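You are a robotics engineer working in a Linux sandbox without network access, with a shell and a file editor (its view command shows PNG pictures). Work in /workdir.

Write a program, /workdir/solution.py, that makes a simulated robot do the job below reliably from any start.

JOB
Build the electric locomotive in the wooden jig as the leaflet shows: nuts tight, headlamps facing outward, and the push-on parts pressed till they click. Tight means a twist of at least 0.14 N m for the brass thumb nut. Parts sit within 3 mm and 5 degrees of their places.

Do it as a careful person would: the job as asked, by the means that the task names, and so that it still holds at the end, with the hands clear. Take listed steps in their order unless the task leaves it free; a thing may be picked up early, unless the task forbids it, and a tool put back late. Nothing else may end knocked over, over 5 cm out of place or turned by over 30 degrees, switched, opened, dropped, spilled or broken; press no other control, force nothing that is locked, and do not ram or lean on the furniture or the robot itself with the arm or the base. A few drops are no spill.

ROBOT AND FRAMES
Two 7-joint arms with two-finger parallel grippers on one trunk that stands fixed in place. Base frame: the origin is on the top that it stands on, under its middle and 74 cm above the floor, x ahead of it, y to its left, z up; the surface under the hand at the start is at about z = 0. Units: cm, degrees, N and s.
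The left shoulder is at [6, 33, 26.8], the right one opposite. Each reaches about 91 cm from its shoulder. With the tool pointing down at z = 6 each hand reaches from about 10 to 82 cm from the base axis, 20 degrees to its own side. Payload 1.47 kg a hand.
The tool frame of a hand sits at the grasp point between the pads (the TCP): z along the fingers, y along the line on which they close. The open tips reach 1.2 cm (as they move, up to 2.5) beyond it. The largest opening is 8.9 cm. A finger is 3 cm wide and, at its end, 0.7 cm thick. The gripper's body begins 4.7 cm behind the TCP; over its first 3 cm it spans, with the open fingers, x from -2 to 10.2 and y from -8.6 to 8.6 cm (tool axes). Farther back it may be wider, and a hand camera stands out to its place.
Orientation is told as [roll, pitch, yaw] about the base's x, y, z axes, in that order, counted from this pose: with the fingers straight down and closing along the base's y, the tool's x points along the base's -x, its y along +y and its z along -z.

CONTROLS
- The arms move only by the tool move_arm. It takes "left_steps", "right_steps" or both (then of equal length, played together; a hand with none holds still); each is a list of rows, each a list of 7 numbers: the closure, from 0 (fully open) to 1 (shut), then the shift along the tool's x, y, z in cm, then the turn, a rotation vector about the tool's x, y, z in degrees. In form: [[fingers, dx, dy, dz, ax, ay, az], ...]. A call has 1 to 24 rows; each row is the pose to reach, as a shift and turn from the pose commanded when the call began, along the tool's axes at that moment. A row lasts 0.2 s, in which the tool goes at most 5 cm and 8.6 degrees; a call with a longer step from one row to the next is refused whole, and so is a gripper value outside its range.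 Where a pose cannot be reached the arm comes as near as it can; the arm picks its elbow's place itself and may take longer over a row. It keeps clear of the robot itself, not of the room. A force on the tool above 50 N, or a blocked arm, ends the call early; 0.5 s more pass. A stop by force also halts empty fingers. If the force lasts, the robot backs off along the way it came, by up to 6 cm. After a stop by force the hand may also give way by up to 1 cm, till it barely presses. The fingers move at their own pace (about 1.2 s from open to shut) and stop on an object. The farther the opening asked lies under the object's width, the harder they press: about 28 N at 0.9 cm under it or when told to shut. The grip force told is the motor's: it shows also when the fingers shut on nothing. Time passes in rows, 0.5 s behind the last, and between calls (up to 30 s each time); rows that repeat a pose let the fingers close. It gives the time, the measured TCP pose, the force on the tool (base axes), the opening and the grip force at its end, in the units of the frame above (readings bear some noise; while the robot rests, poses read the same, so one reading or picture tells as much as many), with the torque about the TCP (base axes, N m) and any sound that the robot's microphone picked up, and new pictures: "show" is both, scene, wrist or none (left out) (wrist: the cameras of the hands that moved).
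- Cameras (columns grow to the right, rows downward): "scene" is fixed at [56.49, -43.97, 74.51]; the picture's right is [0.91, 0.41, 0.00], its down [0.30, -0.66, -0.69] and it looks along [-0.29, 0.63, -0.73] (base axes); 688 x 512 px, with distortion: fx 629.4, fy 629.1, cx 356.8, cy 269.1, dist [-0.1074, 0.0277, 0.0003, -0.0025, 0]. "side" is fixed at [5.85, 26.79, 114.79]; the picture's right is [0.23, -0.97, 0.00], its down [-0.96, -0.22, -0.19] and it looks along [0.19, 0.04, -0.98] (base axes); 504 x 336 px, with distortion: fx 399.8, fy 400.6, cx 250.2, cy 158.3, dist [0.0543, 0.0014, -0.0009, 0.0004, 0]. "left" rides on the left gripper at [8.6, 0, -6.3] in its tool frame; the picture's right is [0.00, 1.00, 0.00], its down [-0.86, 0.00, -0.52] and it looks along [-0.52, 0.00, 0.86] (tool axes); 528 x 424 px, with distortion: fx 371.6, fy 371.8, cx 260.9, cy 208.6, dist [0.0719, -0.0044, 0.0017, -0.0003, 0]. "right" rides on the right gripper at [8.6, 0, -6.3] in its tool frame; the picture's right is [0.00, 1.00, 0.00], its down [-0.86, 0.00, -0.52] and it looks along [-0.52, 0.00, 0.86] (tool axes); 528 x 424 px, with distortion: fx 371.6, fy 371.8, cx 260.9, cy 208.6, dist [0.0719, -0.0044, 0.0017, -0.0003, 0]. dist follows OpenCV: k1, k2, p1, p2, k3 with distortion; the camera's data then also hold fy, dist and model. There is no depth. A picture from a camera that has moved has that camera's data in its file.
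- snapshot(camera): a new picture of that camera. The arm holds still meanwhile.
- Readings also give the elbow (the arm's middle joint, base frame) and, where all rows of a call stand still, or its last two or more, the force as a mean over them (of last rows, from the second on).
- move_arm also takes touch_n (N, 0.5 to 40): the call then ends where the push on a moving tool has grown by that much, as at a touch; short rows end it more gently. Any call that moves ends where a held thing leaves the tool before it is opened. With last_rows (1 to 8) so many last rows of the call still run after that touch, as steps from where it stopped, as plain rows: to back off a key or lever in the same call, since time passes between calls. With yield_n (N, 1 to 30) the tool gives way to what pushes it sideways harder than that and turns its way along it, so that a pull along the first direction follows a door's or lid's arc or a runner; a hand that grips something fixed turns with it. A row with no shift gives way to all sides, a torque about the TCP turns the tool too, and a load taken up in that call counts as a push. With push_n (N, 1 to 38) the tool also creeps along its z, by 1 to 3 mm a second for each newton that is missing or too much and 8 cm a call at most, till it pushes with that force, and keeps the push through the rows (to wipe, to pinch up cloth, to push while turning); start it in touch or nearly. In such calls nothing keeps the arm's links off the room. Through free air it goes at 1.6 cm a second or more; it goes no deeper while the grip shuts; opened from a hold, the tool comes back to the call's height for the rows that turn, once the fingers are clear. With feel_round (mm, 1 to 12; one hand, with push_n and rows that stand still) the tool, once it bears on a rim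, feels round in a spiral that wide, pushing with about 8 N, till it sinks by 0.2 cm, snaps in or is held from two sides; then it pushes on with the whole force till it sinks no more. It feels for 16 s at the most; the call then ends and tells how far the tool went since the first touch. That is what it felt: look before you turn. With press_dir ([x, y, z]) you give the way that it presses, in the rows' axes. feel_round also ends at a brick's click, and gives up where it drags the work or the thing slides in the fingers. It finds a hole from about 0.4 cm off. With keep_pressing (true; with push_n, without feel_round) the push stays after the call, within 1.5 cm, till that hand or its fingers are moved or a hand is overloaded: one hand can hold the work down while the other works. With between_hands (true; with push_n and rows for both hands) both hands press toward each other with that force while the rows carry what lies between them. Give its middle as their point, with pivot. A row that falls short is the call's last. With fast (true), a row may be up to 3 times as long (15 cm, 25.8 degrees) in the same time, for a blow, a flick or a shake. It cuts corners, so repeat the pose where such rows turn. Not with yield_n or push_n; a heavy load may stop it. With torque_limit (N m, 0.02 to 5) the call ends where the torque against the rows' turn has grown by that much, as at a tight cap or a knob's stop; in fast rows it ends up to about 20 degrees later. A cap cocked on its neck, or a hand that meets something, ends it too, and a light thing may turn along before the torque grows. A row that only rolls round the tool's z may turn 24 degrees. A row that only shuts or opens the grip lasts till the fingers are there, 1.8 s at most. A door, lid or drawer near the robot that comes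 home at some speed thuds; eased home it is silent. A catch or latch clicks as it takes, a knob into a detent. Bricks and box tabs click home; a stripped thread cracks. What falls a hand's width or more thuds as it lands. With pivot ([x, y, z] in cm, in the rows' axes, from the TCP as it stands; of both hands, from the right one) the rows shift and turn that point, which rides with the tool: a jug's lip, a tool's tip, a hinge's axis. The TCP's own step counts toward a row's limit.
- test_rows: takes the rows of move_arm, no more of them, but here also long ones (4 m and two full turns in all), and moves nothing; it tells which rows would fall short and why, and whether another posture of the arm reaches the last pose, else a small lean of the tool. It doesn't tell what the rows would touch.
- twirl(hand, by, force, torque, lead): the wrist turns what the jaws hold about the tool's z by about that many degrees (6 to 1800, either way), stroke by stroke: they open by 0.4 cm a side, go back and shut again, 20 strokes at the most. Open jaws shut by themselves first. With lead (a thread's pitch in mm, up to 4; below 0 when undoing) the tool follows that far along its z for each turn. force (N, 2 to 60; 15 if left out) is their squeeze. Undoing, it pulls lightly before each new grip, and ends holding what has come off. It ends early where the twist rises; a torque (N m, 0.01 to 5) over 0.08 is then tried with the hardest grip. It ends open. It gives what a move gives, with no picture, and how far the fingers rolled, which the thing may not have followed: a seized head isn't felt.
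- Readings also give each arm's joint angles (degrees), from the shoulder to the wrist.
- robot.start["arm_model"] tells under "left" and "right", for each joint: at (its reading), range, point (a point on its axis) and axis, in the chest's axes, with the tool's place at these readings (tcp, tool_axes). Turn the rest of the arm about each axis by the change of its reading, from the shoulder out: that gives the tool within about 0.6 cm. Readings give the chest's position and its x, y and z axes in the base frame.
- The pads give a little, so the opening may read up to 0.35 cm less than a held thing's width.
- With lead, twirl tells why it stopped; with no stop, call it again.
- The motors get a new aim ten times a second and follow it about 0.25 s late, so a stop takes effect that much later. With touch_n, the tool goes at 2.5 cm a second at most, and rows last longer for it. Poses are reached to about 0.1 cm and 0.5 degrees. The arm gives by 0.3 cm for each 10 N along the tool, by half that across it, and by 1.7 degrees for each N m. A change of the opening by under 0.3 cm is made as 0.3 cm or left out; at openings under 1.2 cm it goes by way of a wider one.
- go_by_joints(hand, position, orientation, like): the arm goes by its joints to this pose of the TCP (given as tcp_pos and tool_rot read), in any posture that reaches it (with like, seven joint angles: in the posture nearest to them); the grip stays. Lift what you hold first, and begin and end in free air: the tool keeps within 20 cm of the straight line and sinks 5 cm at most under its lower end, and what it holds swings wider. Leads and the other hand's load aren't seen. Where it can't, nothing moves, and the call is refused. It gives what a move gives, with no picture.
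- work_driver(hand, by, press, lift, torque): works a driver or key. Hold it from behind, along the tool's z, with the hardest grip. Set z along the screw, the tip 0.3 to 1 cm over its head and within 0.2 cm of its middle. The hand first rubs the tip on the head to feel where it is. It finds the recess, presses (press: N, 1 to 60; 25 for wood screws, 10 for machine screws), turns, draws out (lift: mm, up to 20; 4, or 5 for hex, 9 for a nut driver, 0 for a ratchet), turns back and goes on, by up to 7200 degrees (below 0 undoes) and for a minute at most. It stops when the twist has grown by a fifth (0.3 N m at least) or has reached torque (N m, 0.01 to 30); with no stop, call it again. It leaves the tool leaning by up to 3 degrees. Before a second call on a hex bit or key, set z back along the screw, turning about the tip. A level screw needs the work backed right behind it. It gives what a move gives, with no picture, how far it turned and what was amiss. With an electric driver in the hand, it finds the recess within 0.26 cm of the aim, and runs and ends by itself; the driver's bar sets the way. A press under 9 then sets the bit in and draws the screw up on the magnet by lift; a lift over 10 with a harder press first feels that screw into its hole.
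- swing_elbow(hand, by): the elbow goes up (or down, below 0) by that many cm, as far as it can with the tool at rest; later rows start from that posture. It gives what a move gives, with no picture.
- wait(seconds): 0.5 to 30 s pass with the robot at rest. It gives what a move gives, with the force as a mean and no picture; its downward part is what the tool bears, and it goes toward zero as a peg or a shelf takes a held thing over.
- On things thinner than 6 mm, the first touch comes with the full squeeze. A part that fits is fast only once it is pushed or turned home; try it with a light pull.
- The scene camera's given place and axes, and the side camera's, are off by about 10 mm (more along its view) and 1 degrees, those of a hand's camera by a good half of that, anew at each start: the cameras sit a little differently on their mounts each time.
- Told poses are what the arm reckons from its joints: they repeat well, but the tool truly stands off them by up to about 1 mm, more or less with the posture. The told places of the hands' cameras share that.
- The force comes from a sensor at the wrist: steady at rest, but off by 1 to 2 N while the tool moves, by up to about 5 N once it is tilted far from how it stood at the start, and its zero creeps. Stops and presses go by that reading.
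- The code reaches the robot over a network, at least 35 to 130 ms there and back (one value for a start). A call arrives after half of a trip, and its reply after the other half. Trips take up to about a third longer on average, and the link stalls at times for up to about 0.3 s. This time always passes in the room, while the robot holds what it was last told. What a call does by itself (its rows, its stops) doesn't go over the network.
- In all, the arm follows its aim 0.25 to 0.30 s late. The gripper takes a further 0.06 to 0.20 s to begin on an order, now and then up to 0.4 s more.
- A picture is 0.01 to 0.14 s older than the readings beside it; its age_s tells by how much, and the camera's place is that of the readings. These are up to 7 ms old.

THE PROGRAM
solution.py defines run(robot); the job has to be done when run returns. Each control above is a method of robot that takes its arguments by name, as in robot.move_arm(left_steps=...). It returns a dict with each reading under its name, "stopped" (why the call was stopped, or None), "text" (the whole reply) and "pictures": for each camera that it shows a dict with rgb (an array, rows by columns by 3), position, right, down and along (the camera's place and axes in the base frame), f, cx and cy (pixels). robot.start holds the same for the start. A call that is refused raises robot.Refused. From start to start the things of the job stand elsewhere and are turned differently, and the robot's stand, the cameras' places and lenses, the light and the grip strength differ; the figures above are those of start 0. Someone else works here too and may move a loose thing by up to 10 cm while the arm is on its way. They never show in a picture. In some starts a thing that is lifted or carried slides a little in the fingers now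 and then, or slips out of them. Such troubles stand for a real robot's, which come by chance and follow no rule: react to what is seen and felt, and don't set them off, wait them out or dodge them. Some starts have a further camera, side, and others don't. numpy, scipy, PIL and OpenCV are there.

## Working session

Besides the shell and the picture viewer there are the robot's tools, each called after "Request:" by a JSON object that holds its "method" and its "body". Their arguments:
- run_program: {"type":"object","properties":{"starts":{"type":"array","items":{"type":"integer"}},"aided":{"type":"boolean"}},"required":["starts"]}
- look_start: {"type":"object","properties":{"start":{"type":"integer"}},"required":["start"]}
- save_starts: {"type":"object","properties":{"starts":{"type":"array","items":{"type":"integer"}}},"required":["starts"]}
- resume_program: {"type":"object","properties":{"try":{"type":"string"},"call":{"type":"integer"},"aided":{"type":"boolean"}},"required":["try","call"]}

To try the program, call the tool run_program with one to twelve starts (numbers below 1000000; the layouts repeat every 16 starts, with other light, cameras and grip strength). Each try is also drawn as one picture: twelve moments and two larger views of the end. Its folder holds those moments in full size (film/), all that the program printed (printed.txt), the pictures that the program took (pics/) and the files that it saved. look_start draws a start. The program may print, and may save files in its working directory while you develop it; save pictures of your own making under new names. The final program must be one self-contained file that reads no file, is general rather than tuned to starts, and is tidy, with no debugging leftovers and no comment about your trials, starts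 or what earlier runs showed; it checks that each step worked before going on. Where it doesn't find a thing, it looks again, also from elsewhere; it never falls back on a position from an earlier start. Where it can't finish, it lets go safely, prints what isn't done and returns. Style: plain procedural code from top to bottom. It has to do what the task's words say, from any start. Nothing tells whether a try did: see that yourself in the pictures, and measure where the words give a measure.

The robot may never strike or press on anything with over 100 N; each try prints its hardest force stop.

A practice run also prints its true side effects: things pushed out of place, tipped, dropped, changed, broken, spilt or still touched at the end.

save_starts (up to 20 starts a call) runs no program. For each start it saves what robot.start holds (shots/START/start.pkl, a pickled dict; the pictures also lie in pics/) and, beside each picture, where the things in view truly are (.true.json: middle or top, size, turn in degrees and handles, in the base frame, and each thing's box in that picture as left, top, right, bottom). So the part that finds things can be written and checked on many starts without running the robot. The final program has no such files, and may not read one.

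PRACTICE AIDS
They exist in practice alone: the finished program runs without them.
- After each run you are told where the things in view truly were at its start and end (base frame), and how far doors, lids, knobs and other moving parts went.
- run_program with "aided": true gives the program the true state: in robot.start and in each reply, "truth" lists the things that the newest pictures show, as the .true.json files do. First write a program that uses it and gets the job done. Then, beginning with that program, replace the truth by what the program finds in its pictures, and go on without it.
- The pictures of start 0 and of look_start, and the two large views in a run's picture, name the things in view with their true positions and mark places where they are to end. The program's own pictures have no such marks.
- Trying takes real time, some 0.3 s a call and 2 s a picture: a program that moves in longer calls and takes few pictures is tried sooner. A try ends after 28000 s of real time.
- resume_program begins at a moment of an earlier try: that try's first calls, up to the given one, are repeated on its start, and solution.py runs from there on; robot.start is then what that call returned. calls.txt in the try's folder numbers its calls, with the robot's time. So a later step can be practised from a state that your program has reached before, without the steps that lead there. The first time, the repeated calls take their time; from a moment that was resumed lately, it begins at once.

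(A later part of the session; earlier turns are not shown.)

```bash
cd /workdir; cat src/e_arm.py src/f_room.py src/g_move.py
```

```text
# ---------------------------------------------------------------- the arms

WIDEST = 8.89
STRAIGHT = (34, 0)  # the angles at which the elbow and the wrist are straight


class Trouble(Exception):
    """A step did not go as planned."""


class Refusal(Trouble):
    """The robot would not make a move."""


def command(name, **arguments):
    try:
        reply = getattr(state["robot"], name)(**arguments)
    except state["robot"].Refused as refusal:
        raise Refusal(f"{name} was refused: {refusal}")
    if "left_tcp_pos" in reply:
        state["reading"] = reply
    state["clicked"] |= "snap" in str(reply.get("heard"))
    if state["held"] and "left the tool" in str(reply.get("stopped")):
        raise Trouble(f"the {state['held']['thing']['kind']} slipped out of the fingers")
    return reply


def reading(hand, name):
    return np.array(state["reading"][f"{hand}_{name}"], float)


def hand_pose(hand):
    T = pose(reading(hand, "tcp_pos"))
    T[:3, :3] = Rotation.from_euler("xyz", reading(hand, "tool_rot"), degrees=True).as_matrix() @ DOWN
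    return T


def side_of(hand):
    return 1 if hand == "left" else -1


def other(hand):
    return HANDS[hand == "left"]


def shoulder(hand):
    return np.add(state["arms"][hand]["point"][0], state["chest"])


def forward(hand, angles):
    """For rows of joint angles: the tool's poses, and a point and the axis of each joint."""
    arm = state["arms"][hand]
    turns = np.radians(np.atleast_2d(angles) - arm["at"])[..., None, None]
    T, points, axes = pose(state["chest"]), [], []
    for joint, (point, axis) in enumerate(zip(np.array(arm["point"]), unit(np.array(arm["axis"])))):
        K = np.cross(np.eye(3), axis)
        step = np.tile(np.eye(4), (len(turns), 1, 1))
        step[:, :3, :3] += np.sin(turns[:, joint]) * K + (1 - np.cos(turns[:, joint])) * (K @ K)
        step[:, :3, 3] = point - step[:, :3, :3] @ point
        T = T @ step
        points.append(T[:, :3, :3] @ point + T[:, :3, 3])
        axes.append(T[:, :3, :3] @ axis)
    grasp = pose(arm["tcp"])
    grasp[:3, :3] = np.transpose(arm["tool_axes"])
    return T @ grasp, np.stack(points, 1), np.stack(axes, 1)


def inverse(hand, poses, near=None, margin=5):
    """Joint angles with the elbow up for tool poses, and the strain of each posture (infinite if out of reach)."""
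    poses = np.reshape(poses, (-1, 4, 4))
    low, high = np.transpose(state["arms"][hand]["range"])
    low[[3, 5]] = STRAIGHT
    wrist = poses[:, :3, 3] - 25 * poses[:, :3, 2] - shoulder(hand)
    bearing, radius = np.degrees(np.arctan2(wrist[:, 1], wrist[:, 0])), norm(wrist[:, :2], axis=1)
    q = np.zeros((len(poses), 7))
    q[:, 0] = -side_of(hand) * bearing
    q[:, 1] = np.interp(radius, [20, 45, 70], [-50, 0, 55])
    q[:, 3] = np.interp(radius, [20, 45, 70], [165, 125, 55])
    q[:, 5] = 180 - q[:, 1] - q[:, 3]
    q[:, 6] = side_of(hand) * wrap(yaw_of(poses) - bearing - 180)
    if near is not None:
        q[:] = near
    for _ in range(22):
        T, points, axes = forward(hand, q)
        twist = Rotation.from_matrix(poses[:, :3, :3] @ T[:, :3, :3].transpose(0, 2, 1)).as_rotvec()
        error = np.c_[poses[:, :3, 3] - T[:, :3, 3], 30 * twist]
        J = np.concatenate([np.cross(axes, T[:, None, :3, 3] - points), 30 * axes], 2)
        excess = np.radians(q - np.clip(q, low + 20, high - 20))
        spring = np.where(excess != 0, 0.3, 0.0)
        pull = spring * excess
        spring[:, 2] += 0.02
        pull[:, 2] += 0.02 * np.radians(q[:, 2])
        damped = J @ J.transpose(0, 2, 1) + (spring + 0.05)[:, :, None] * np.eye(7)
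        step = np.degrees(np.linalg.solve(damped, J @ error[..., None] - pull[..., None])[..., 0])
        q = np.clip(q + step * np.minimum(1, 20 / (np.abs(step).max(1, keepdims=True) + 1e-9)), low + 3, high - 3)
    spare = np.minimum(q - low, high - q)
    strain = (np.clip(1 - spare / 35, 0, None) ** 2).sum(1) * 3 + (q[:, 2] / 40) ** 2 + (q[:, 4] / 90) ** 2
    usual = (np.abs(q[:, 2]) < 50) | (near is not None)
    return q, np.where((norm(error, axis=1) < 0.1) & (spare.min(1) > margin) & usual, strain, np.inf)


def glide(hand, goal, step=4.5, hold=0, **options):
    """Moves the tool in a straight line; options go to move_arm."""
    way = gap(hand_pose(hand), goal)
    way[3:] *= norm(way[3:]) > 0.45
    count = int(max(1, np.ceil(norm(way[:3]) / step), np.ceil(norm(way[3:]) / 8)))
    if count + hold > 24:
        reply = glide(hand, hand_pose(hand) @ pose(way[:3] / 2, way[3:] / 2), step, **options)
        return reply if reply["stopped"] else glide(hand, goal, step, hold, **options)
    rows = [[state["closure"][hand], *(way * min(k / count, 1)).tolist()] for k in range(1, count + hold + 1)]
    return command("move_arm", **{hand + "_steps": rows}, **options)


def stand_still(hand, rows, **options):
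    return command("move_arm", **{hand + "_steps": [[state["closure"][hand], 0, 0, 0, 0, 0, 0]] * rows}, **options)


def set_fingers(hand, opening):
    state["closure"][hand] = float(np.clip(1 - opening / WIDEST, 0, 1))
    stand_still(hand, 2)


def opening_of(hand):
    return float(reading(hand, "opening"))


def look(hand):
    command("wait", seconds=0.5)
    return make_view(hand, command("snapshot", camera=hand)["pictures"][hand], opening_of(hand))


# ---------------------------------------------------------------- keeping clear

CELL = 0.25
CORNER = np.array([-36.0, -84.0])
GRID = CORNER + CELL * (np.stack(np.meshgrid(np.arange(512), np.arange(800), indexing="ij"), -1) + 0.5)
BALLS = np.array([7.2, 7.0, 8.2, 6.2, 6.2, 6.5, 6.5, 7.5, 6.5, 6.5, 6.5, 7.0, 5.0, 5.6, 3.5, 2.5, 3.0, 3.0])


def cells(points, size=CELL):
    i = np.floor((points[..., :2] - CORNER) / size).astype(np.int32)
    return tuple(np.clip(i[..., k], 0, int(GRID.shape[k] * CELL / size) - 1) for k in (0, 1))


def spread(heights, size, count):
    """A height map grown sideways and upward, cell by cell."""
    layers = [np.where(heights > 0, heights, -99).astype(np.float16)]
    for k in range(count):
        heights = cv2.dilate(heights, cv2.getStructuringElement(cv2.MORPH_CROSS if k % 2 else cv2.MORPH_RECT, (3, 3)))
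        layers.append(np.where(heights > 0, heights + np.float32(k * size), -99).astype(np.float16))
    return np.stack(layers, -1)


def stamp(heights, kind, T):
    points = apply(T, np.vstack([MODELS[kind]["skin"], MODELS[kind]["edge"]]))
    np.maximum.at(heights, cells(points), points[:, 2])


def on_the_table(*but):
    but += (state["held"]["thing"],) if state["held"] else ()
    return [thing for thing in state["things"] if not any(thing is left_out for left_out in but)]


def solids_of(things):
    return [(thing["kind"], thing["pose"]) for thing in things]


def obstacles(*but, planned=(), clutter=1):
    """The heights of all that stands on the table, finely for the hand and coarsely for the arm."""
    heights = state["clutter"] * clutter
    for kind, T in solids_of(on_the_table(*but)) + list(planned):
        stamp(heights, kind, T)
    coarse = heights.reshape(len(heights) // 4, 4, -1, 4).max((1, 3))
    return spread(heights, CELL, 10), spread(coarse, 1.0, 14)


def fixed_room(points):
    """How far points stay from the walls, the leaflet and the post between the arms."""
    x, y, z = np.moveaxis(points, -1, 0)
    far, left = state["walls"]
    stand = MODELS["leaflet"]
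    leaflet = (apply(inv(state["leaflet"]), points) @ stand["normals"].T - stand["levels"]).max(-1) - 0.5
    foot = np.maximum(np.hypot(np.clip(np.abs(x) - 2.5, 0, None), y) - 6.5, z - 11)
    return np.minimum.reduce([far - x, left - y, leaflet, np.hypot(x, y) - 2.5, foot])


def room(layers, size, points):
    """How far points stay from all obstacles, as far as the layers tell."""
    cleared = (points[..., 2, None] > layers[cells(points, size)]).sum(-1)
    return np.minimum(np.maximum(cleared - 1, 0.1 * (cleared > 0)) * size, fixed_room(points).clip(0))


def lattice(xs, ys, zs):
    return np.stack(np.meshgrid(xs, ys, zs), -1).reshape(-1, 3)


def finger_points(opening):
    tip, half = tip_depth(opening), opening / 2
    one = np.vstack([lattice(np.linspace(-1.5, 1.5, 7), [half, half + 0.7], [tip]),
                     lattice([-1.5, 1.5], [half, half + 0.7], tip - np.arange(0.5, 4.1, 0.7)),
                     lattice([-0.9, -0.3, 0.3, 0.9], [half + 1.4], [tip - 1.1, tip - 2.5, tip - 4])])
    return np.vstack([one, one * [1, -1, 1]])


def body_points(opening):
    knuckle, depth = np.interp(opening, [0, WIDEST], [5.6, 8.6]), np.interp(opening, [0, WIDEST], [-4.2, -6.0])
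    links = [(x, y, z) for x in (-1.3, 0, 1.3) for y, z in np.linspace((opening / 2 + 1.4, tip_depth(opening) - 4),
                                                                       (knuckle, depth), 5)]
    one = np.vstack([links, lattice([-2, 0, 2], np.linspace(0, 5.2, 5), [-4.5]),
                     lattice([-3.6, 3.6], [0, 2.6, 5.2], [-11, -14]), lattice([-5.5, -3.1], [0, 1.3, 2.6], [-8.1, -11.6]),
                     lattice([4, 5.6, 7.2, 9, 10.8], [0, 1.3], [-6.2, -9.5])])
    return np.vstack([one, one * [1, -1, 1]])


def carried(poses, points):
    return np.einsum("nab,kb->nka", poses[:, :3, :3], points) + poses[:, None, :3, 3]


def balls(hand, angles):
    """The middles of balls of radius BALLS that cover an arm from its foot to the camera and the knuckles."""
    T, joints, axes = forward(hand, angles)
    top, upper, elbow, wrist = (joints[:, k] for k in (0, 2, 3, 4))
    links = [top - 18 * UP, top - 10 * UP, top, top + 8 * axes[:, 1], top - 8 * axes[:, 1], (top + upper) / 2, upper, elbow,
             (2 * elbow + wrist) / 3, (elbow + 2 * wrist) / 3, wrist]
    ends = carried(T, np.array([(0, 0, -24), (0, 0, -16), (0, 0, -9), (0, 0, -2), (9, 0, -8), (0, 6, -5), (0, -6, -5)]))
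    return np.concatenate([np.stack(links, 1), ends], 1)


def arm_room(hand, angles, maps, other_angles):
    """How far the arm stays from the room, from itself and from the other arm."""
    own, beside = balls(hand, angles), balls(other(hand), other_angles)
    apart = norm(own[:, 5:, None] - beside, axis=-1) - BALLS[5:, None] - BALLS
    folded = norm(own[:, 11:, None] - own[:, None, :3], axis=-1) - BALLS[11:, None] - BALLS[:3]
    around = np.minimum(room(maps[1], 1.0, own[:, 5:13]), own[:, 5:13, 2]) - BALLS[5:13]
    return np.minimum.reduce([apart.min((1, 2)) - 2, folded.min((1, 2)) - 1, around.min(1)])


def hand_room(poses, points, maps, floor):
    """How far points that ride with the tool stay from obstacles; 0 where they come lower than floor."""
    if len(poses) > 200:
        return np.concatenate([hand_room(some, points, maps, floor) for some in np.array_split(poses, 2)])
    points = carried(poses, points)
    return np.where(points[..., 2] > floor, room(maps[0], CELL, points), 0).min(1)


# ---------------------------------------------------------------- moving through free air

TALLEST_PART = extent("chassis")[2]


def held_pose():
    return hand_pose(state["held"]["hand"]) @ state["held"]["grip"]


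def load_points(hand):
    """Points on the fingers and on what they hold, in the tool's axes."""
    points, held = finger_points(opening_of(hand)), state["held"]
    if held and held["hand"] == hand:
        points = np.vstack([points, apply(held["grip"], thinned(MODELS[held["thing"]["kind"]]["skin"], 400))])
    return points


def sweep(stops):
    """Closely spaced joint angles on the way through the given ones."""
    return np.vstack([np.linspace(a, b, 2 + int((np.abs(b - a) * [1, 1, 0.5, 0.7, 0.4, 0.4, 0.2]).max() / 1.2))
                      for a, b in zip(stops, stops[1:])])


def hand_gets_by(hand, stops, maps):
    """Whether hand and load keep their distance on the way by the joints, or as much of it as its two ends have."""
    poses = forward(hand, sweep(stops))[0]
    floor = TALLEST_PART + 0.2 if norm(poses[:, :2, 3] - poses[0, :2, 3], axis=1).max() > 14 else 1.0
    for points, wanted in ((load_points(hand), 1.5), (body_points(opening_of(hand)), 2.0)):
        gaps = hand_room(poses, points, maps, floor)
        if gaps.min() + 0.01 < np.clip(min(gaps[0], gaps[-1]), 0.25, wanted):
            return False
    return True


def at_height(T, height):
    return raised(T, max(0.0, height - T[2, 3]))


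def around_shoulder(hand, bearing, radius, height):
    place = shoulder(hand)[:2] + radius * np.array([np.cos(np.radians(bearing)), np.sin(np.radians(bearing))])
    return tool((*place, height), bearing + 180)


def bearing_of(hand, T):
    x, y = T[:2, 3] - shoulder(hand)[:2]
    return np.degrees(np.arctan2(y, x))


def swung(hand, T, bearing):
    hub = flat(*shoulder(hand))
    return hub @ flat(0, 0, 0, bearing - bearing_of(hand, T)) @ inv(hub) @ T


def detours(hand, *ends):
    """Stops between two poses: none, with the arm drawn in, or with its posture changed at one bearing."""
    bearings = [bearing_of(hand, T) for T in ends]
    drawn_in = [around_shoulder(hand, bearing, 35, max(T[2, 3], 12)) for bearing, T in zip(bearings, ends)]
    return [[], drawn_in] + [[swung(hand, T, bearing) for T in ends] for bearing in bearings + [-40 * side_of(hand)]]


def find_way(hand, goal, maps):
    """The lowest clear way to a pose: straight up, by the joints, straight down. None if there is none."""
    start, now, best = hand_pose(hand), reading(hand, "joint angles"), (-np.inf, None)
    for detour in range(5):
        for height in (0, 8, 10, 12, 14, 16, 19, 22, 26, 30, 36):
            stops = [at_height(start, height), at_height(goal, height)]
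            stops[1:1] = detours(hand, *stops)[detour]
            angles, strain = inverse(hand, stops)
            (lifted, lowered), (up, down) = inverse(hand, [stops[0], goal], [now, angles[-1]])
            angles[0], strain[0] = (lifted, up) if height > start[2, 3] else (now, 0)
            if strain.sum() + down < np.inf and hand_gets_by(hand, angles, maps):
                gaps = arm_room(hand, sweep([now, *angles, lowered]), maps, reading(other(hand), "joint angles"))
                if gaps.min() > max(best[0], min(gaps[0], 0) - 0.5):
                    best = gaps.min(), (stops, angles)
                if best[0] > min(gaps[0], gaps[-1], 2.5) - 0.6:
                    return best[1]
    return best[1]


def arrived(hand, reply, goal):
    return not reply["stopped"] and norm(gap(hand_pose(hand), goal) * [1, 1, 1, 0.2, 0.2, 0.2]) < 1.0


def go_straight(hand, goal, step=4.5):
    """A straight move through free air. A hand that does not get there goes back."""
    start = hand_pose(hand)
    if not arrived(hand, glide(hand, goal, step), goal):
        glide(hand, start, step)
        raise Trouble(f"the {hand} arm stopped on its way")


def jump(hand, goal, angles):
    turn = Rotation.from_matrix(goal[:3, :3] @ DOWN).as_euler("xyz", degrees=True)
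    reply = command("go_by_joints", hand=hand, position=goal[:3, 3].tolist(), orientation=turn.tolist(), like=angles.tolist())
    if not arrived(hand, reply, goal):
        raise Trouble(f"the {hand} arm stopped on its way")


def follow(hand, before, after, goal):
    """Goes from one posture to another by the joints; where that is refused, in short straight pieces."""
    try:
        jump(hand, goal, after)
    except Refusal:
        for T in list(forward(hand, sweep([before, after])[6:-3:6])[0]) + [goal]:
            go_straight(hand, T)


def travel(hand, goal):
    way = find_way(hand, goal, obstacles())
    if way is None:
        raise Trouble(f"the {hand} arm has no clear way")
    stops, angles = way
    if stops[0][2, 3] > hand_pose(hand)[2, 3] + 0.2:
        go_straight(hand, stops[0])
    for stop, before, after in zip(stops[1:], angles, angles[1:]):
        pieces = np.linspace(before, after, 2 + int(abs(after[0] - before[0]) / 55))
        for first, last, T in zip(pieces, pieces[1:], list(forward(hand, pieces)[0][1:-1]) + [stop]):
            follow(hand, first, last, T)
    if stops[-1][2, 3] > goal[2, 3] + 0.01:
        go_straight(hand, goal, 3.0)


def with_room(hand, poses):
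    """Those of the poses at which the arm, the hand and its load keep well clear of everything."""
    poses, maps = np.array(poses), obstacles()
    angles, strain = inverse(hand, poses)
    clear = np.isfinite(strain) & (arm_room(hand, angles, maps, reading(other(hand), "joint angles")) > 0.1)
    points = np.vstack([load_points(hand), finger_points(WIDEST), body_points(WIDEST)])
    return poses[clear & (hand_room(poses, points, maps, 1.0) >= 1)]


def travel_to_any(hand, poses):
    """Goes to the first of some poses to which there is a way. Returns whether there was one."""
    for goal in with_room(hand, poses)[:5]:
        if find_way(hand, goal, obstacles()):
            travel(hand, goal)
            return True
    return False


def parking(hand):
    return around_shoulder(hand, state["parking"][hand], 27, 50)


def choose_parking(hand):
    """Has an arm wait as far to its side as the walls allow, unless that cramps the other one over the jig."""
    jig, maps = state["things"][0]["pose"], obstacles()
    over, strain = inverse(other(hand), [tool(apply(jig, (x, 0, z)), yaw_of(jig)) for x in (-9, 0, 9) for z in (14, 20)])

    def merit(bearing):
        parked = inverse(hand, around_shoulder(hand, bearing, 27, 50))[0]
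        by_a_wall = (fixed_room(balls(hand, parked)) - BALLS)[0, 5:].min() < 3
        return arm_room(other(hand), over, maps, parked)[np.isfinite(strain)].min(initial=1.5) - 9 * by_a_wall
    state["parking"][hand] = max(dict(left=(65, 45, 30, 15), right=(-45, -30, -15))[hand], key=merit)


def park(hand):
    if norm(hand_pose(hand)[:3, 3] - parking(hand)[:3, 3]) > 2:
        travel(hand, parking(hand))


def camera_at(hand, position, yaw, tilt):
    T = tool(position, yaw, tilt)
    T[:3, 3] -= T[:3, :3] @ state["mount"][hand][:3, 3]
    return T


def looking_at(hand, point, distance, yaw, tilt):
    along = (tool((0, 0, 0), yaw, tilt) @ state["mount"][hand])[:3, 2]
    return camera_at(hand, point - distance * along, yaw, tilt)
```

```bash
cd /workdir; cat src/k_plan.py
```

```text
# ---------------------------------------------------------------- choosing hand, grip and way

# The pairs of faces by which each part can be held: the axis across them, the two ends of the part along that
# axis, and the span of the faces sideways and upward.
FACES = dict(
    chassis=[("y", -1.2, 1.2, -2.5, 2.5, 0, 1.6), ("x", 1.4, 8.4, -1.2, 1.2, 1.6, 2.8)],
    wheelset=[("y", -1.9, 1.9, -0.9, 0.9, 0.55, 2.35), ("x", -1.45, 1.45, 1.5, 1.5, 1.3, 1.6),
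              ("x", -1.45, 1.45, -1.5, -1.5, 1.3, 1.6)],
    motor=[("y", -0.85, 0.85, -1.7, 1.7, 0.3, 1.7), ("x", -1.99, 1.99, -0.8, 0.8, 0.1, 1.9)],
    footplate=[("y", -2.9, 2.9, -3, 3, 0.5, 1.4)],
    disc=[("y", -1.7, 1.7, 0, 0, 0, 1.4)],
    nut=[("y", -1.1, 1.1, 0, 0, 0.22, 1.1)],
    board=[("x", -1.3, 1.3, -2, 2, 0, 1.0), ("y", -2.05, 2.05, -1.3, 1.3, 0, 1.0)],
    speaker=[("y", -1.1, 1.1, 0, 0, 0.9, 1.4)],
    cab=[("y", -2.8, 2.8, -2.5, 2.5, 2, 5.2), ("x", -2.95, 2.95, -2.5, 2.5, 2, 5.2)],
    bonnet=[("y", -2.2, 2.2, -2.5, 2.5, 0.5, 2.45), ("x", -3.1, 3.1, -2, 2, 0.5, 3.0)],
    coupling=[("y", -0.6, 0.6, -0.6, 0.6, 0, 1.5), ("x", -0.6, 1.8, 0, 0, 0, 1.0), ("y", -0.19, 0.19, 1.0, 1.8, 0, 1.0)],
    roof=[("y", -1.4, 1.4, -2, 2, 1.45, 2.1), ("x", -2.0, 2.0, -1.2, 1.2, 1.45, 2.1), ("x", -3.3, 3.3, -2, 2, 0.6, 1.25)],
    pantograph=[("y", -1.2, 1.2, 0.5, 1.9, 0, 0.8), ("y", -1.2, 1.2, -1.9, -0.5, 0, 0.8),
                ("x", -2.23, 2.23, -0.9, 0.9, 1.5, 1.6)],
    lamp=[("y", -0.6, 0.6, -0.5, 0.5, 0, 1.5), ("x", -0.8, 0.7, -0.25, 0.25, 1.15, 1.65), ("z", 0, 2.0, -0.5, 0.5, 0, 0)])
# The grips that leave room in the seat: the number of the pair of faces, the offset and the height of the fingertips.
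FITTING = dict(chassis=[(0, 0, 0.35)], wheelset=[(0, 0, 0.7)], motor=[(0, 0, 1.05)], footplate=[(0, 0, 0.35)],
               disc=[(0, 0, 0.55)], nut=[(0, 0, 0.3)], board=[(0, 0, 0.3)], speaker=[(0, 0, 0.5)],
               cab=[(0, 0, 3.0), (1, 0, 3.0)], bonnet=[(0, 0, 1.0)], coupling=[(0, 1.0, 0.35)],
               roof=[(0, 0, 1.5)], pantograph=[(0, 2.05, 0.2)], lamp=[(0, 0, 0.25)])
GRIP = np.dtype([("tool", float, (4, 4)), ("width", float), ("penalty", float), ("group", int), ("fitting", bool)])
LEANS = (0, 10, 20, 30, 40, 50, 60, 75, 90, 105, 120, 130, 140, 150, 165, 180)
# How the hand may lean: along the faces and, for a part at the limit of reach, a little across them.
APPROACHES = ([(lean, 0) for lean in LEANS] + [(-lean, 0) for lean in LEANS[1:-1]]
              + [(lean, askew) for lean in (-20, -10, 0, 10, 20) for askew in (-9, 9)])


def tip_places(faces, corners, lean):
    """Places of the fingertips on a pair of faces, with penalties."""
    back = np.array([np.sin(np.radians(lean)), np.cos(np.radians(lean))])
    aside = back[::-1] * [1, -1]
    low, high = np.array(faces[3::2]), np.array(faces[4::2])
    centre, margin = (low + high) / 2, 1.4 * np.abs(aside) + 0.1
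    tucked_in = np.clip(centre - 0.7 * back, np.where(back > 0.01, corners.min(0) + margin, -np.inf),
                        np.where(back < -0.01, corners.max(0) - margin, np.inf))
    steps = lattice(np.arange(-2.4, 2.5, 0.3), np.arange(-1.2, 1.5, 0.3), [0])[:, :2]
    tips = np.vstack([tucked_in, centre + steps @ [aside, back]])
    points = low + (high - low) * lattice(*[np.linspace(0.05, 0.95, 8)] * 2, [0])[:, :2] - tips[:, None]
    covered = (np.abs(points @ aside) < 1.3) & (points @ back > 0)
    whole = np.prod(np.maximum(high - low, 0.6))
    area = covered.mean(1) * whole
    off_centre = norm((points * covered[..., None]).sum(1) / (covered.sum(1)[:, None] + 1e-9) + tips - centre, axis=1)
    penalty = 3 * np.clip(1 - area / min(whole, 0.8), 0, 1) + off_centre + 0.4 * np.abs((tips - centre) @ aside)
    small_and_flat = 0 < np.prod(high - low) < 0.3
    return [(tips[k], penalty[k]) for k in np.flatnonzero(area > min(0.3, (0.65 if small_and_flat else 0.4) * whole))]


@cache
def grips_of(kind):
    """Poses of the tool in a part's axes, in groups of like direction."""
    model, found, group = MODELS[kind], [], 0
    for number, faces in enumerate(FACES[kind]):
        axis, near, far = faces[:3]
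        width, reach = far - near, pose((0, 0, -tip_depth(far - near)))
        plane = pose((near + far) / 2 * (np.array(list("xyz")) == axis), dict(x=(0, 0, 90), y=(0, 0, 0), z=(90, 0, 0))[axis])
        corners = apply(inv(plane), np.vstack(model["corners"]))[:, ::2]
        for lean, askew in APPROACHES:
            places = [(tip, 1 + 0.7 * number + cost + abs(askew)) for tip, cost in tip_places(faces, corners, lean)]
            places += [(tip, 0) for k, *tip in FITTING[kind] if k == number and lean == askew == 0]
            for flip in (0, 180):
                turned = pose(turn=(0, lean, 0)) @ tool((0, 0, 0), flip) @ reach
                tools = np.array([plane @ flat(x, 0, z) @ turned for (x, z), _ in places])
                clear = depths(model, carried(tools, body_points(width)[::3]).reshape(-1, 3)).reshape(len(tools), -1).min(1) > 0.5
                edge = carried(inv(tools), model["edge"][thinned(np.arange(len(model["edge"])), 600)])
                between = (np.abs(edge[..., 0]) < 1.7) & (edge[..., 2] < tip_depth(width))
                clear &= ~(between & (np.abs(np.abs(edge[..., 1]) - width / 2 - 1.2) < 1.1)).any(1)
                tools = tools @ inv(turned) @ pose(turn=(askew, 0, 0)) @ turned
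                found += [(T, width, cost, group, cost == 0) for T, (_, cost), ok in zip(tools, places, clear) if ok]
                group += 1
    return np.array(found, GRIP)


def finger_room(poses, width, maps):
    """The room that the fingers have, opened a little or well beyond a width."""
    return np.array([hand_room(poses, finger_points(min(width + spare, WIDEST)), maps, -1) for spare in (0.6, 1.4)])


def ground_clearance(poses, width):
    """How much lower a hand could be before its fingers or its body came too near the table."""
    x, y, z, height = np.moveaxis(poses[..., 2, :], -1, 0)
    tips = z * tip_depth(width) - 1.4 * np.abs(x) - (width / 2 + 1.4) * np.abs(y)
    return height + np.minimum(tips - 0.06, np.minimum(10.8 * x - 6.2 * z, -5.5 * x - 8.1 * z) - 0.5)


def off_the_table(places, grips):
    """For each place of a part and each grip: whether the hand leans no more than it can and stays off the table."""
    poses = places[:, None] @ grips["tool"]
    x, y, z = np.moveaxis(poses[..., 2, :3], -1, 0)
    return (z < -0.45) & (x > -0.68) & (np.abs(y) < 0.2) & (ground_clearance(poses, grips["width"]) > 0)


def hand_costs(places, grips, maps, seats=False):
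    """For each place of a part and each grip: how cramped the hand is (infinite where it has no room)."""
    poses = places[:, None] @ grips["tool"]
    cost = np.where(off_the_table(places, grips) & (grips["fitting"] | (not seats)), 0.0, np.inf)
    for width in set(grips["width"]):
        chosen = np.isfinite(cost) & (grips["width"] == width)
        body = hand_room(poses[chosen], body_points(min(width + 1.0, WIDEST)), maps, 0.5)
        fingers = np.ones((2, len(body))) if seats else finger_room(poses[chosen], width, maps)
        cramped = 0.6 * np.clip(2 - body, 0, 2) + 2 * np.clip(0.75 - fingers, 0, 1).sum(0) + np.abs(poses[chosen, 2, 0])
        cost[chosen] = np.where((body > 0.3) & (fingers[0] > 0), cramped + 8 * (fingers[0] < 0.2), np.inf)
    return cost


def grip_costs(places, grips, maps, seats=False):
    """For each place of a part, hand and grip: how awkward it is to hold the part there and to lift it."""
    poses, cost = places[:, None] @ grips["tool"], hand_costs(places, grips, maps, seats)
    costs = np.stack([cost, cost], 1)
    for k, hand in enumerate(HANDS):
        parked, angles = inverse(other(hand), parking(other(hand)))[0], np.zeros((*cost.shape, 7))
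        costs[:, k][norm(poses[..., :3, 3] - 25 * poses[..., :3, 2] - shoulder(hand), axis=-1) > 72] = np.inf
        for height in (7.5, 0):
            chosen = np.isfinite(costs[:, k])
            if chosen.any():
                angles[chosen], strain = inverse(hand, raised(poses[chosen], height), None if height else angles[chosen], 7.5)
                clear = arm_room(hand, angles[chosen], maps, parked)
                costs[:, k][chosen] += np.where(clear > 0.3, 0.5 * strain + 0.3 * np.clip(3 - clear, 0, 3), np.inf)
    return costs.reshape(len(places), 2 * len(grips))


def worth_trying(grips, starts, maps, rests=()):
    """The fitting grips and the best of each group for taking a part to some rests, or from one rest to another."""
    costs = [hand_costs(starts, grips, maps)]
    if rests:
        there = np.where(off_the_table(np.array(rests), grips), 0, np.inf)
        costs = [costs[0] + cost for cost in there] + [there[k] + there[:k] for k in range(len(rests))]
    costs, keep = np.vstack(costs) + grips["penalty"], grips["fitting"].copy()
    for group in set(grips["group"][np.isfinite(costs).any(0)]):
        own = np.where(grips["group"] == group, costs, np.inf)
        keep[own.argmin(1)[np.isfinite(own).any(1)]] = True
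    return grips[keep]


def free_places(thing, rests, maps):
    """Poses on the table with room round them, well off the jig: near the part, between the arms and before each."""
    floor, kind = np.insert(GRID, 2, 0, -1), thing["kind"]
    taken = (maps[0][..., 0] > 0) | ~work_area() | (GRID[..., 0] < 4) | (fixed_room(floor) < 2) | by_the_jig(floor, 15, 7)
    distance = cv2.distanceTransform(np.uint8(~taken), cv2.DIST_L2, 5) * CELL - min(norm(extent(kind)[:2]) / 2, 6)
    awkward = 5 * np.clip(5 - distance, 0, None) + 50 * np.clip(1.5 - distance, 0, None)
    awkward += 8 * np.clip(np.abs(from_the_shoulders() - 44) - 17, 0, None)
    spots = []
    for anchor in (middle(kind, thing["pose"])[:2], (40, 0), (20, 0), (40, 30), (40, -30), (25, 60), (25, -60)):
        spot = GRID.reshape(-1, 2)[(norm(GRID - anchor, axis=-1) + awkward).argmin()]
        if all(norm(spot - other_spot) > 6 for other_spot in spots):
            spots.append(spot)
    places = np.vstack([placements(spots, range(0, 360, 45), rest) for rest in rests])
    return places[hand_room(places, thinned(MODELS[kind]["skin"], 300), maps, -1) >= 1]


def ways_to_take(thing):
    """The poses in which to think of a part on the table. A round one can be taken all round, or across where it leans."""
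    kind, T = thing["kind"], on_the_ground(thing["kind"], thing["pose"])
    if kind not in ROUND:
        return T[None]
    return likenesses(kind, T @ flat(0, 0, 0, np.degrees(np.arctan2(-T[2, 1], -T[2, 0]))))[:12]


def set_down_as_it_is(kind, T):
    return resting(kind, gap(np.eye(4), T)[3:])


def setback_costs(thing, grips):
    """For each hand and grip: a penalty for the times that it went wrong with a part in this place."""
    costs = np.zeros((2, len(grips)))
    for move in state["setbacks"]:
        if move["thing"]["kind"] == thing["kind"] and norm(move["start"][:3, 3] - thing["pose"][:3, 3]) < 2:
            costs[HANDS.index(move["hand"]), grips["group"] == move["group"]] += 3
    return costs.ravel()


def plan(thing, seats, direct=True):
    """The first move on the easiest way of a part to one of its seats, with stops on the table where needed or asked."""
    kind, maps, starts = thing["kind"], obstacles(thing), ways_to_take(thing)
    goals = np.vstack([likenesses(kind, seat) for seat in seats])
    seated = len(goals)
    grips = grips_of(kind)[grips_of(kind)["fitting"]]
    taking = grip_costs(starts, grips, maps) + setback_costs(thing, grips)
    leaving = grip_costs(goals, grips, maps, seats=True)
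    if (taking.min(0) + leaving.min(0)).min() > 7 or not direct:
        lying = set_down_as_it_is(kind, starts[0])
        rests = [resting(kind, UPRIGHT[0])] + [lying] * int(lying[2, 2] < 0.9)
        rests += [resting(kind, turn) for turn in any_way_up(kind)[1:] if lying[2, 2] < -0.5 < pose(turn=turn)[2, 2]]
        grips = worth_trying(grips_of(kind), starts, maps, rests)
        penalty = np.tile(grips["penalty"], 2)
        taking = grip_costs(starts, grips, maps) + penalty + setback_costs(thing, grips)
        leaving = grip_costs(goals, grips, maps, seats=True)
        stops = free_places(thing, rests, maps if direct else obstacles())
        at_stops = grip_costs(stops, grips, maps)
        at_stops += 0.02 * norm(stops[:, :2, 3] - starts[0, :2, 3], axis=1)[:, None]
        onward = np.full(len(stops), np.inf)
        for _ in range(4):
            onward = 5 + (at_stops + penalty + np.minimum(leaving.min(0), (at_stops + onward[:, None]).min(0, initial=np.inf))).min(1)
        leaving = np.vstack([leaving + (0 if direct else np.inf), at_stops + onward[:, None]])
        goals = np.vstack([goals, stops])
    total = taking.min(0) + leaving.min(0)
    best = total.argmin()
    grip, goal = grips[best % len(grips)], leaving[:, best].argmin()
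    return dict(thing=thing, cost=total[best], hand=HANDS[best // len(grips)], grip=grip["tool"], width=grip["width"],
                group=grip["group"], start=starts[taking[:, best].argmin()], goal=goals[goal], seated=goal < seated)


def plan_finish(thing):
    """The best way to take hold of a part that has come to rest on its seat, so as to make it fast there."""
    grips = grips_of(thing["kind"])[grips_of(thing["kind"])["fitting"]]
    starts = likenesses(thing["kind"], thing["pose"])
    costs = grip_costs(starts, grips, obstacles(thing), seats=True) + setback_costs(thing, grips)
    start, best = np.unravel_index(costs.argmin(), costs.shape)
    grip = grips[best % len(grips)]
    return dict(thing=thing, cost=costs.min(), hand=HANDS[best // len(grips)], grip=grip["tool"], width=grip["width"],
                group=grip["group"], start=starts[start], goal=starts[start], seated=True)


LEANING_HANDS = np.array([tool((0, 0, 0), 0, tilt) for tilt in range(-40, 61, 10)])


def releases(kind, grip):
    """The poses over the origin in which a held part can be let go, and what its lean and its fall cost in each."""
    poses, model = LEANING_HANDS @ inv(grip["tool"]), MODELS[kind]
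    lowest = carried(poses, np.vstack(model["corners"]))[..., 2].min(1)
    fall = np.clip(lowest - ground_clearance(LEANING_HANDS, grip["width"]) + 0.1, 0, None)
    poses[:, :3, 3] -= np.c_[carried(poses, model["centre"][None])[:, 0, :2], lowest - fall]
    lean = np.degrees(np.arccos(attitude(kind, poses)[:, 2].clip(-1, 1)))
    return poses, np.where(fall < 1.2, 4 * fall + 0.1 * lean + 0.3 * np.clip(lean - 90, 0, None), np.inf)


def pinch_at(points, x, tip, up):
    """Where pads with their tips at a place would meet some points: middle, width and penalty. None if they would not hold."""
    def within(points, margin):
        return (np.abs(points[:, 0] - x) < 1.5 - margin) & (points[:, 2] < tip - margin)
    held = within(points, 0)
    if not within(points, 0.3).any() or points[held, 2].min() < tip - 6:
        return None
    near, far = points[held, 1].min(), points[held, 1].max()
    passed = points[np.any([within(points - height * up, -0.15) for height in range(4)], 0), 1]
    a, b = (thinned(points[within(points, 0.25) & (np.abs(points[:, 1] - side) < 0.06), ::2], 30) for side in (near, far))
    if len(a) * len(b) == 0 or not 0.5 < far - near < WIDEST - 1 or np.ptp(passed) > far - near + 0.25:
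        return None
    apart = norm(a[:, None] - b, axis=-1).min() / (far - near)
    shallow = sum(max(0, 0.6 - np.minimum(tip - side[:, 1], 1.5 - np.abs(side[:, 0] - x)).max()) for side in (a, b))
    lever = norm(a.mean(0) + b.mean(0)) / 2
    return ((near + far) / 2, far - near, 10 * apart + 6 * shallow + 0.6 * lever) if apart < 0.35 else None


def pinches(kind, T):
    """Grips with a level closing line for a part that lies in any way."""
    model, found = MODELS[kind], []
    points = apply(T, np.vstack([thinned(model["skin"], 500), thinned(model["edge"], 700)]))
    square = np.degrees(np.arctan2(T[1, :3], T[0, :3])) + 90
    yaws = np.r_[square, square[2] + 90, square[0] + np.arange(15, 180, 30)]
    for group, (yaw, tilt, _) in enumerate(lattice(np.r_[yaws, yaws + 180], (-40, -20, 0, 20, 40, 58), [0])):
        frame = tool(apply(T, model["centre"]), yaw, tilt)
        local = apply(inv(frame), points)
        offsets = np.linspace(local[:, 0].min() - 0.3, local[:, 0].max() + 0.3, 9)
        for x, tip, _ in lattice(offsets, np.linspace(local[:, 2].min() + 0.5, local[:, 2].max() + 0.2, 7), [0]):
            if pinch := pinch_at(local, x, tip, frame[2, :3]):
                y, width, penalty = pinch
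                found.append((inv(T) @ frame @ pose((x, y, tip - tip_depth(width))), round(width * 4) / 4, penalty, group, False))
    return np.array(found, GRIP)


def plan_pinch(thing):
    """The best way to pinch a part that lies awkwardly, so that it can be let go more upright on the table."""
    kind, maps, starts = thing["kind"], obstacles(thing), thing["pose"][None]
    grips = pinches(kind, thing["pose"])
    grips = grips[off_the_table(starts, grips)[0]]
    if len(grips) == 0:
        return dict(thing=thing, cost=np.inf)
    grips["penalty"] += [releases(kind, grip)[1].min() for grip in grips]
    grips = worth_trying(grips, starts, maps)
    costs = np.r_[grip_costs(starts, grips, maps)[0] + np.tile(grips["penalty"], 2) + setback_costs(thing, grips), np.inf]
    if costs.min() == np.inf:
        return dict(thing=thing, cost=np.inf)
    grip = grips[costs.argmin() % len(grips)]
    return dict(thing=thing, cost=costs.min(), hand=HANDS[costs.argmin() // len(grips)], grip=grip["tool"],
                width=grip["width"], group=grip["group"], start=thing["pose"], goal=None)


def places_to_let_go(held):
    """Free places on the table for a held part, the easiest first."""
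    thing, maps = dict(held["thing"], pose=held_pose()), obstacles()
    grips = np.array([(inv(held["grip"]), held["width"], 0, 0, False)], GRIP)
    poses, costs = releases(thing["kind"], grips[0])
    found = []
    for k in np.argsort(costs)[:4]:
        places = free_places(thing, [poses[k]], maps)
        awkward = grip_costs(places, grips, maps)[:, HANDS.index(held["hand"])]
        found += zip(costs[k] + awkward + 0.05 * norm(places[:, :2, 3] - thing["pose"][:2, 3], axis=1), places)
    return [place for cost, place in sorted(found, key=lambda pair: pair[0]) if cost < np.inf]


def cost_of_taking(thing, *gone, planned=()):
    """The cost of the easiest grip on a loose part, with some things gone or more solids in their planned places."""
    maps, starts = obstacles(thing, *gone, planned=planned), ways_to_take(thing)
    grips = worth_trying(grips_of(thing["kind"]), starts, maps)
    return (grip_costs(starts, grips, maps) + np.tile(grips["penalty"], 2)).min()
```

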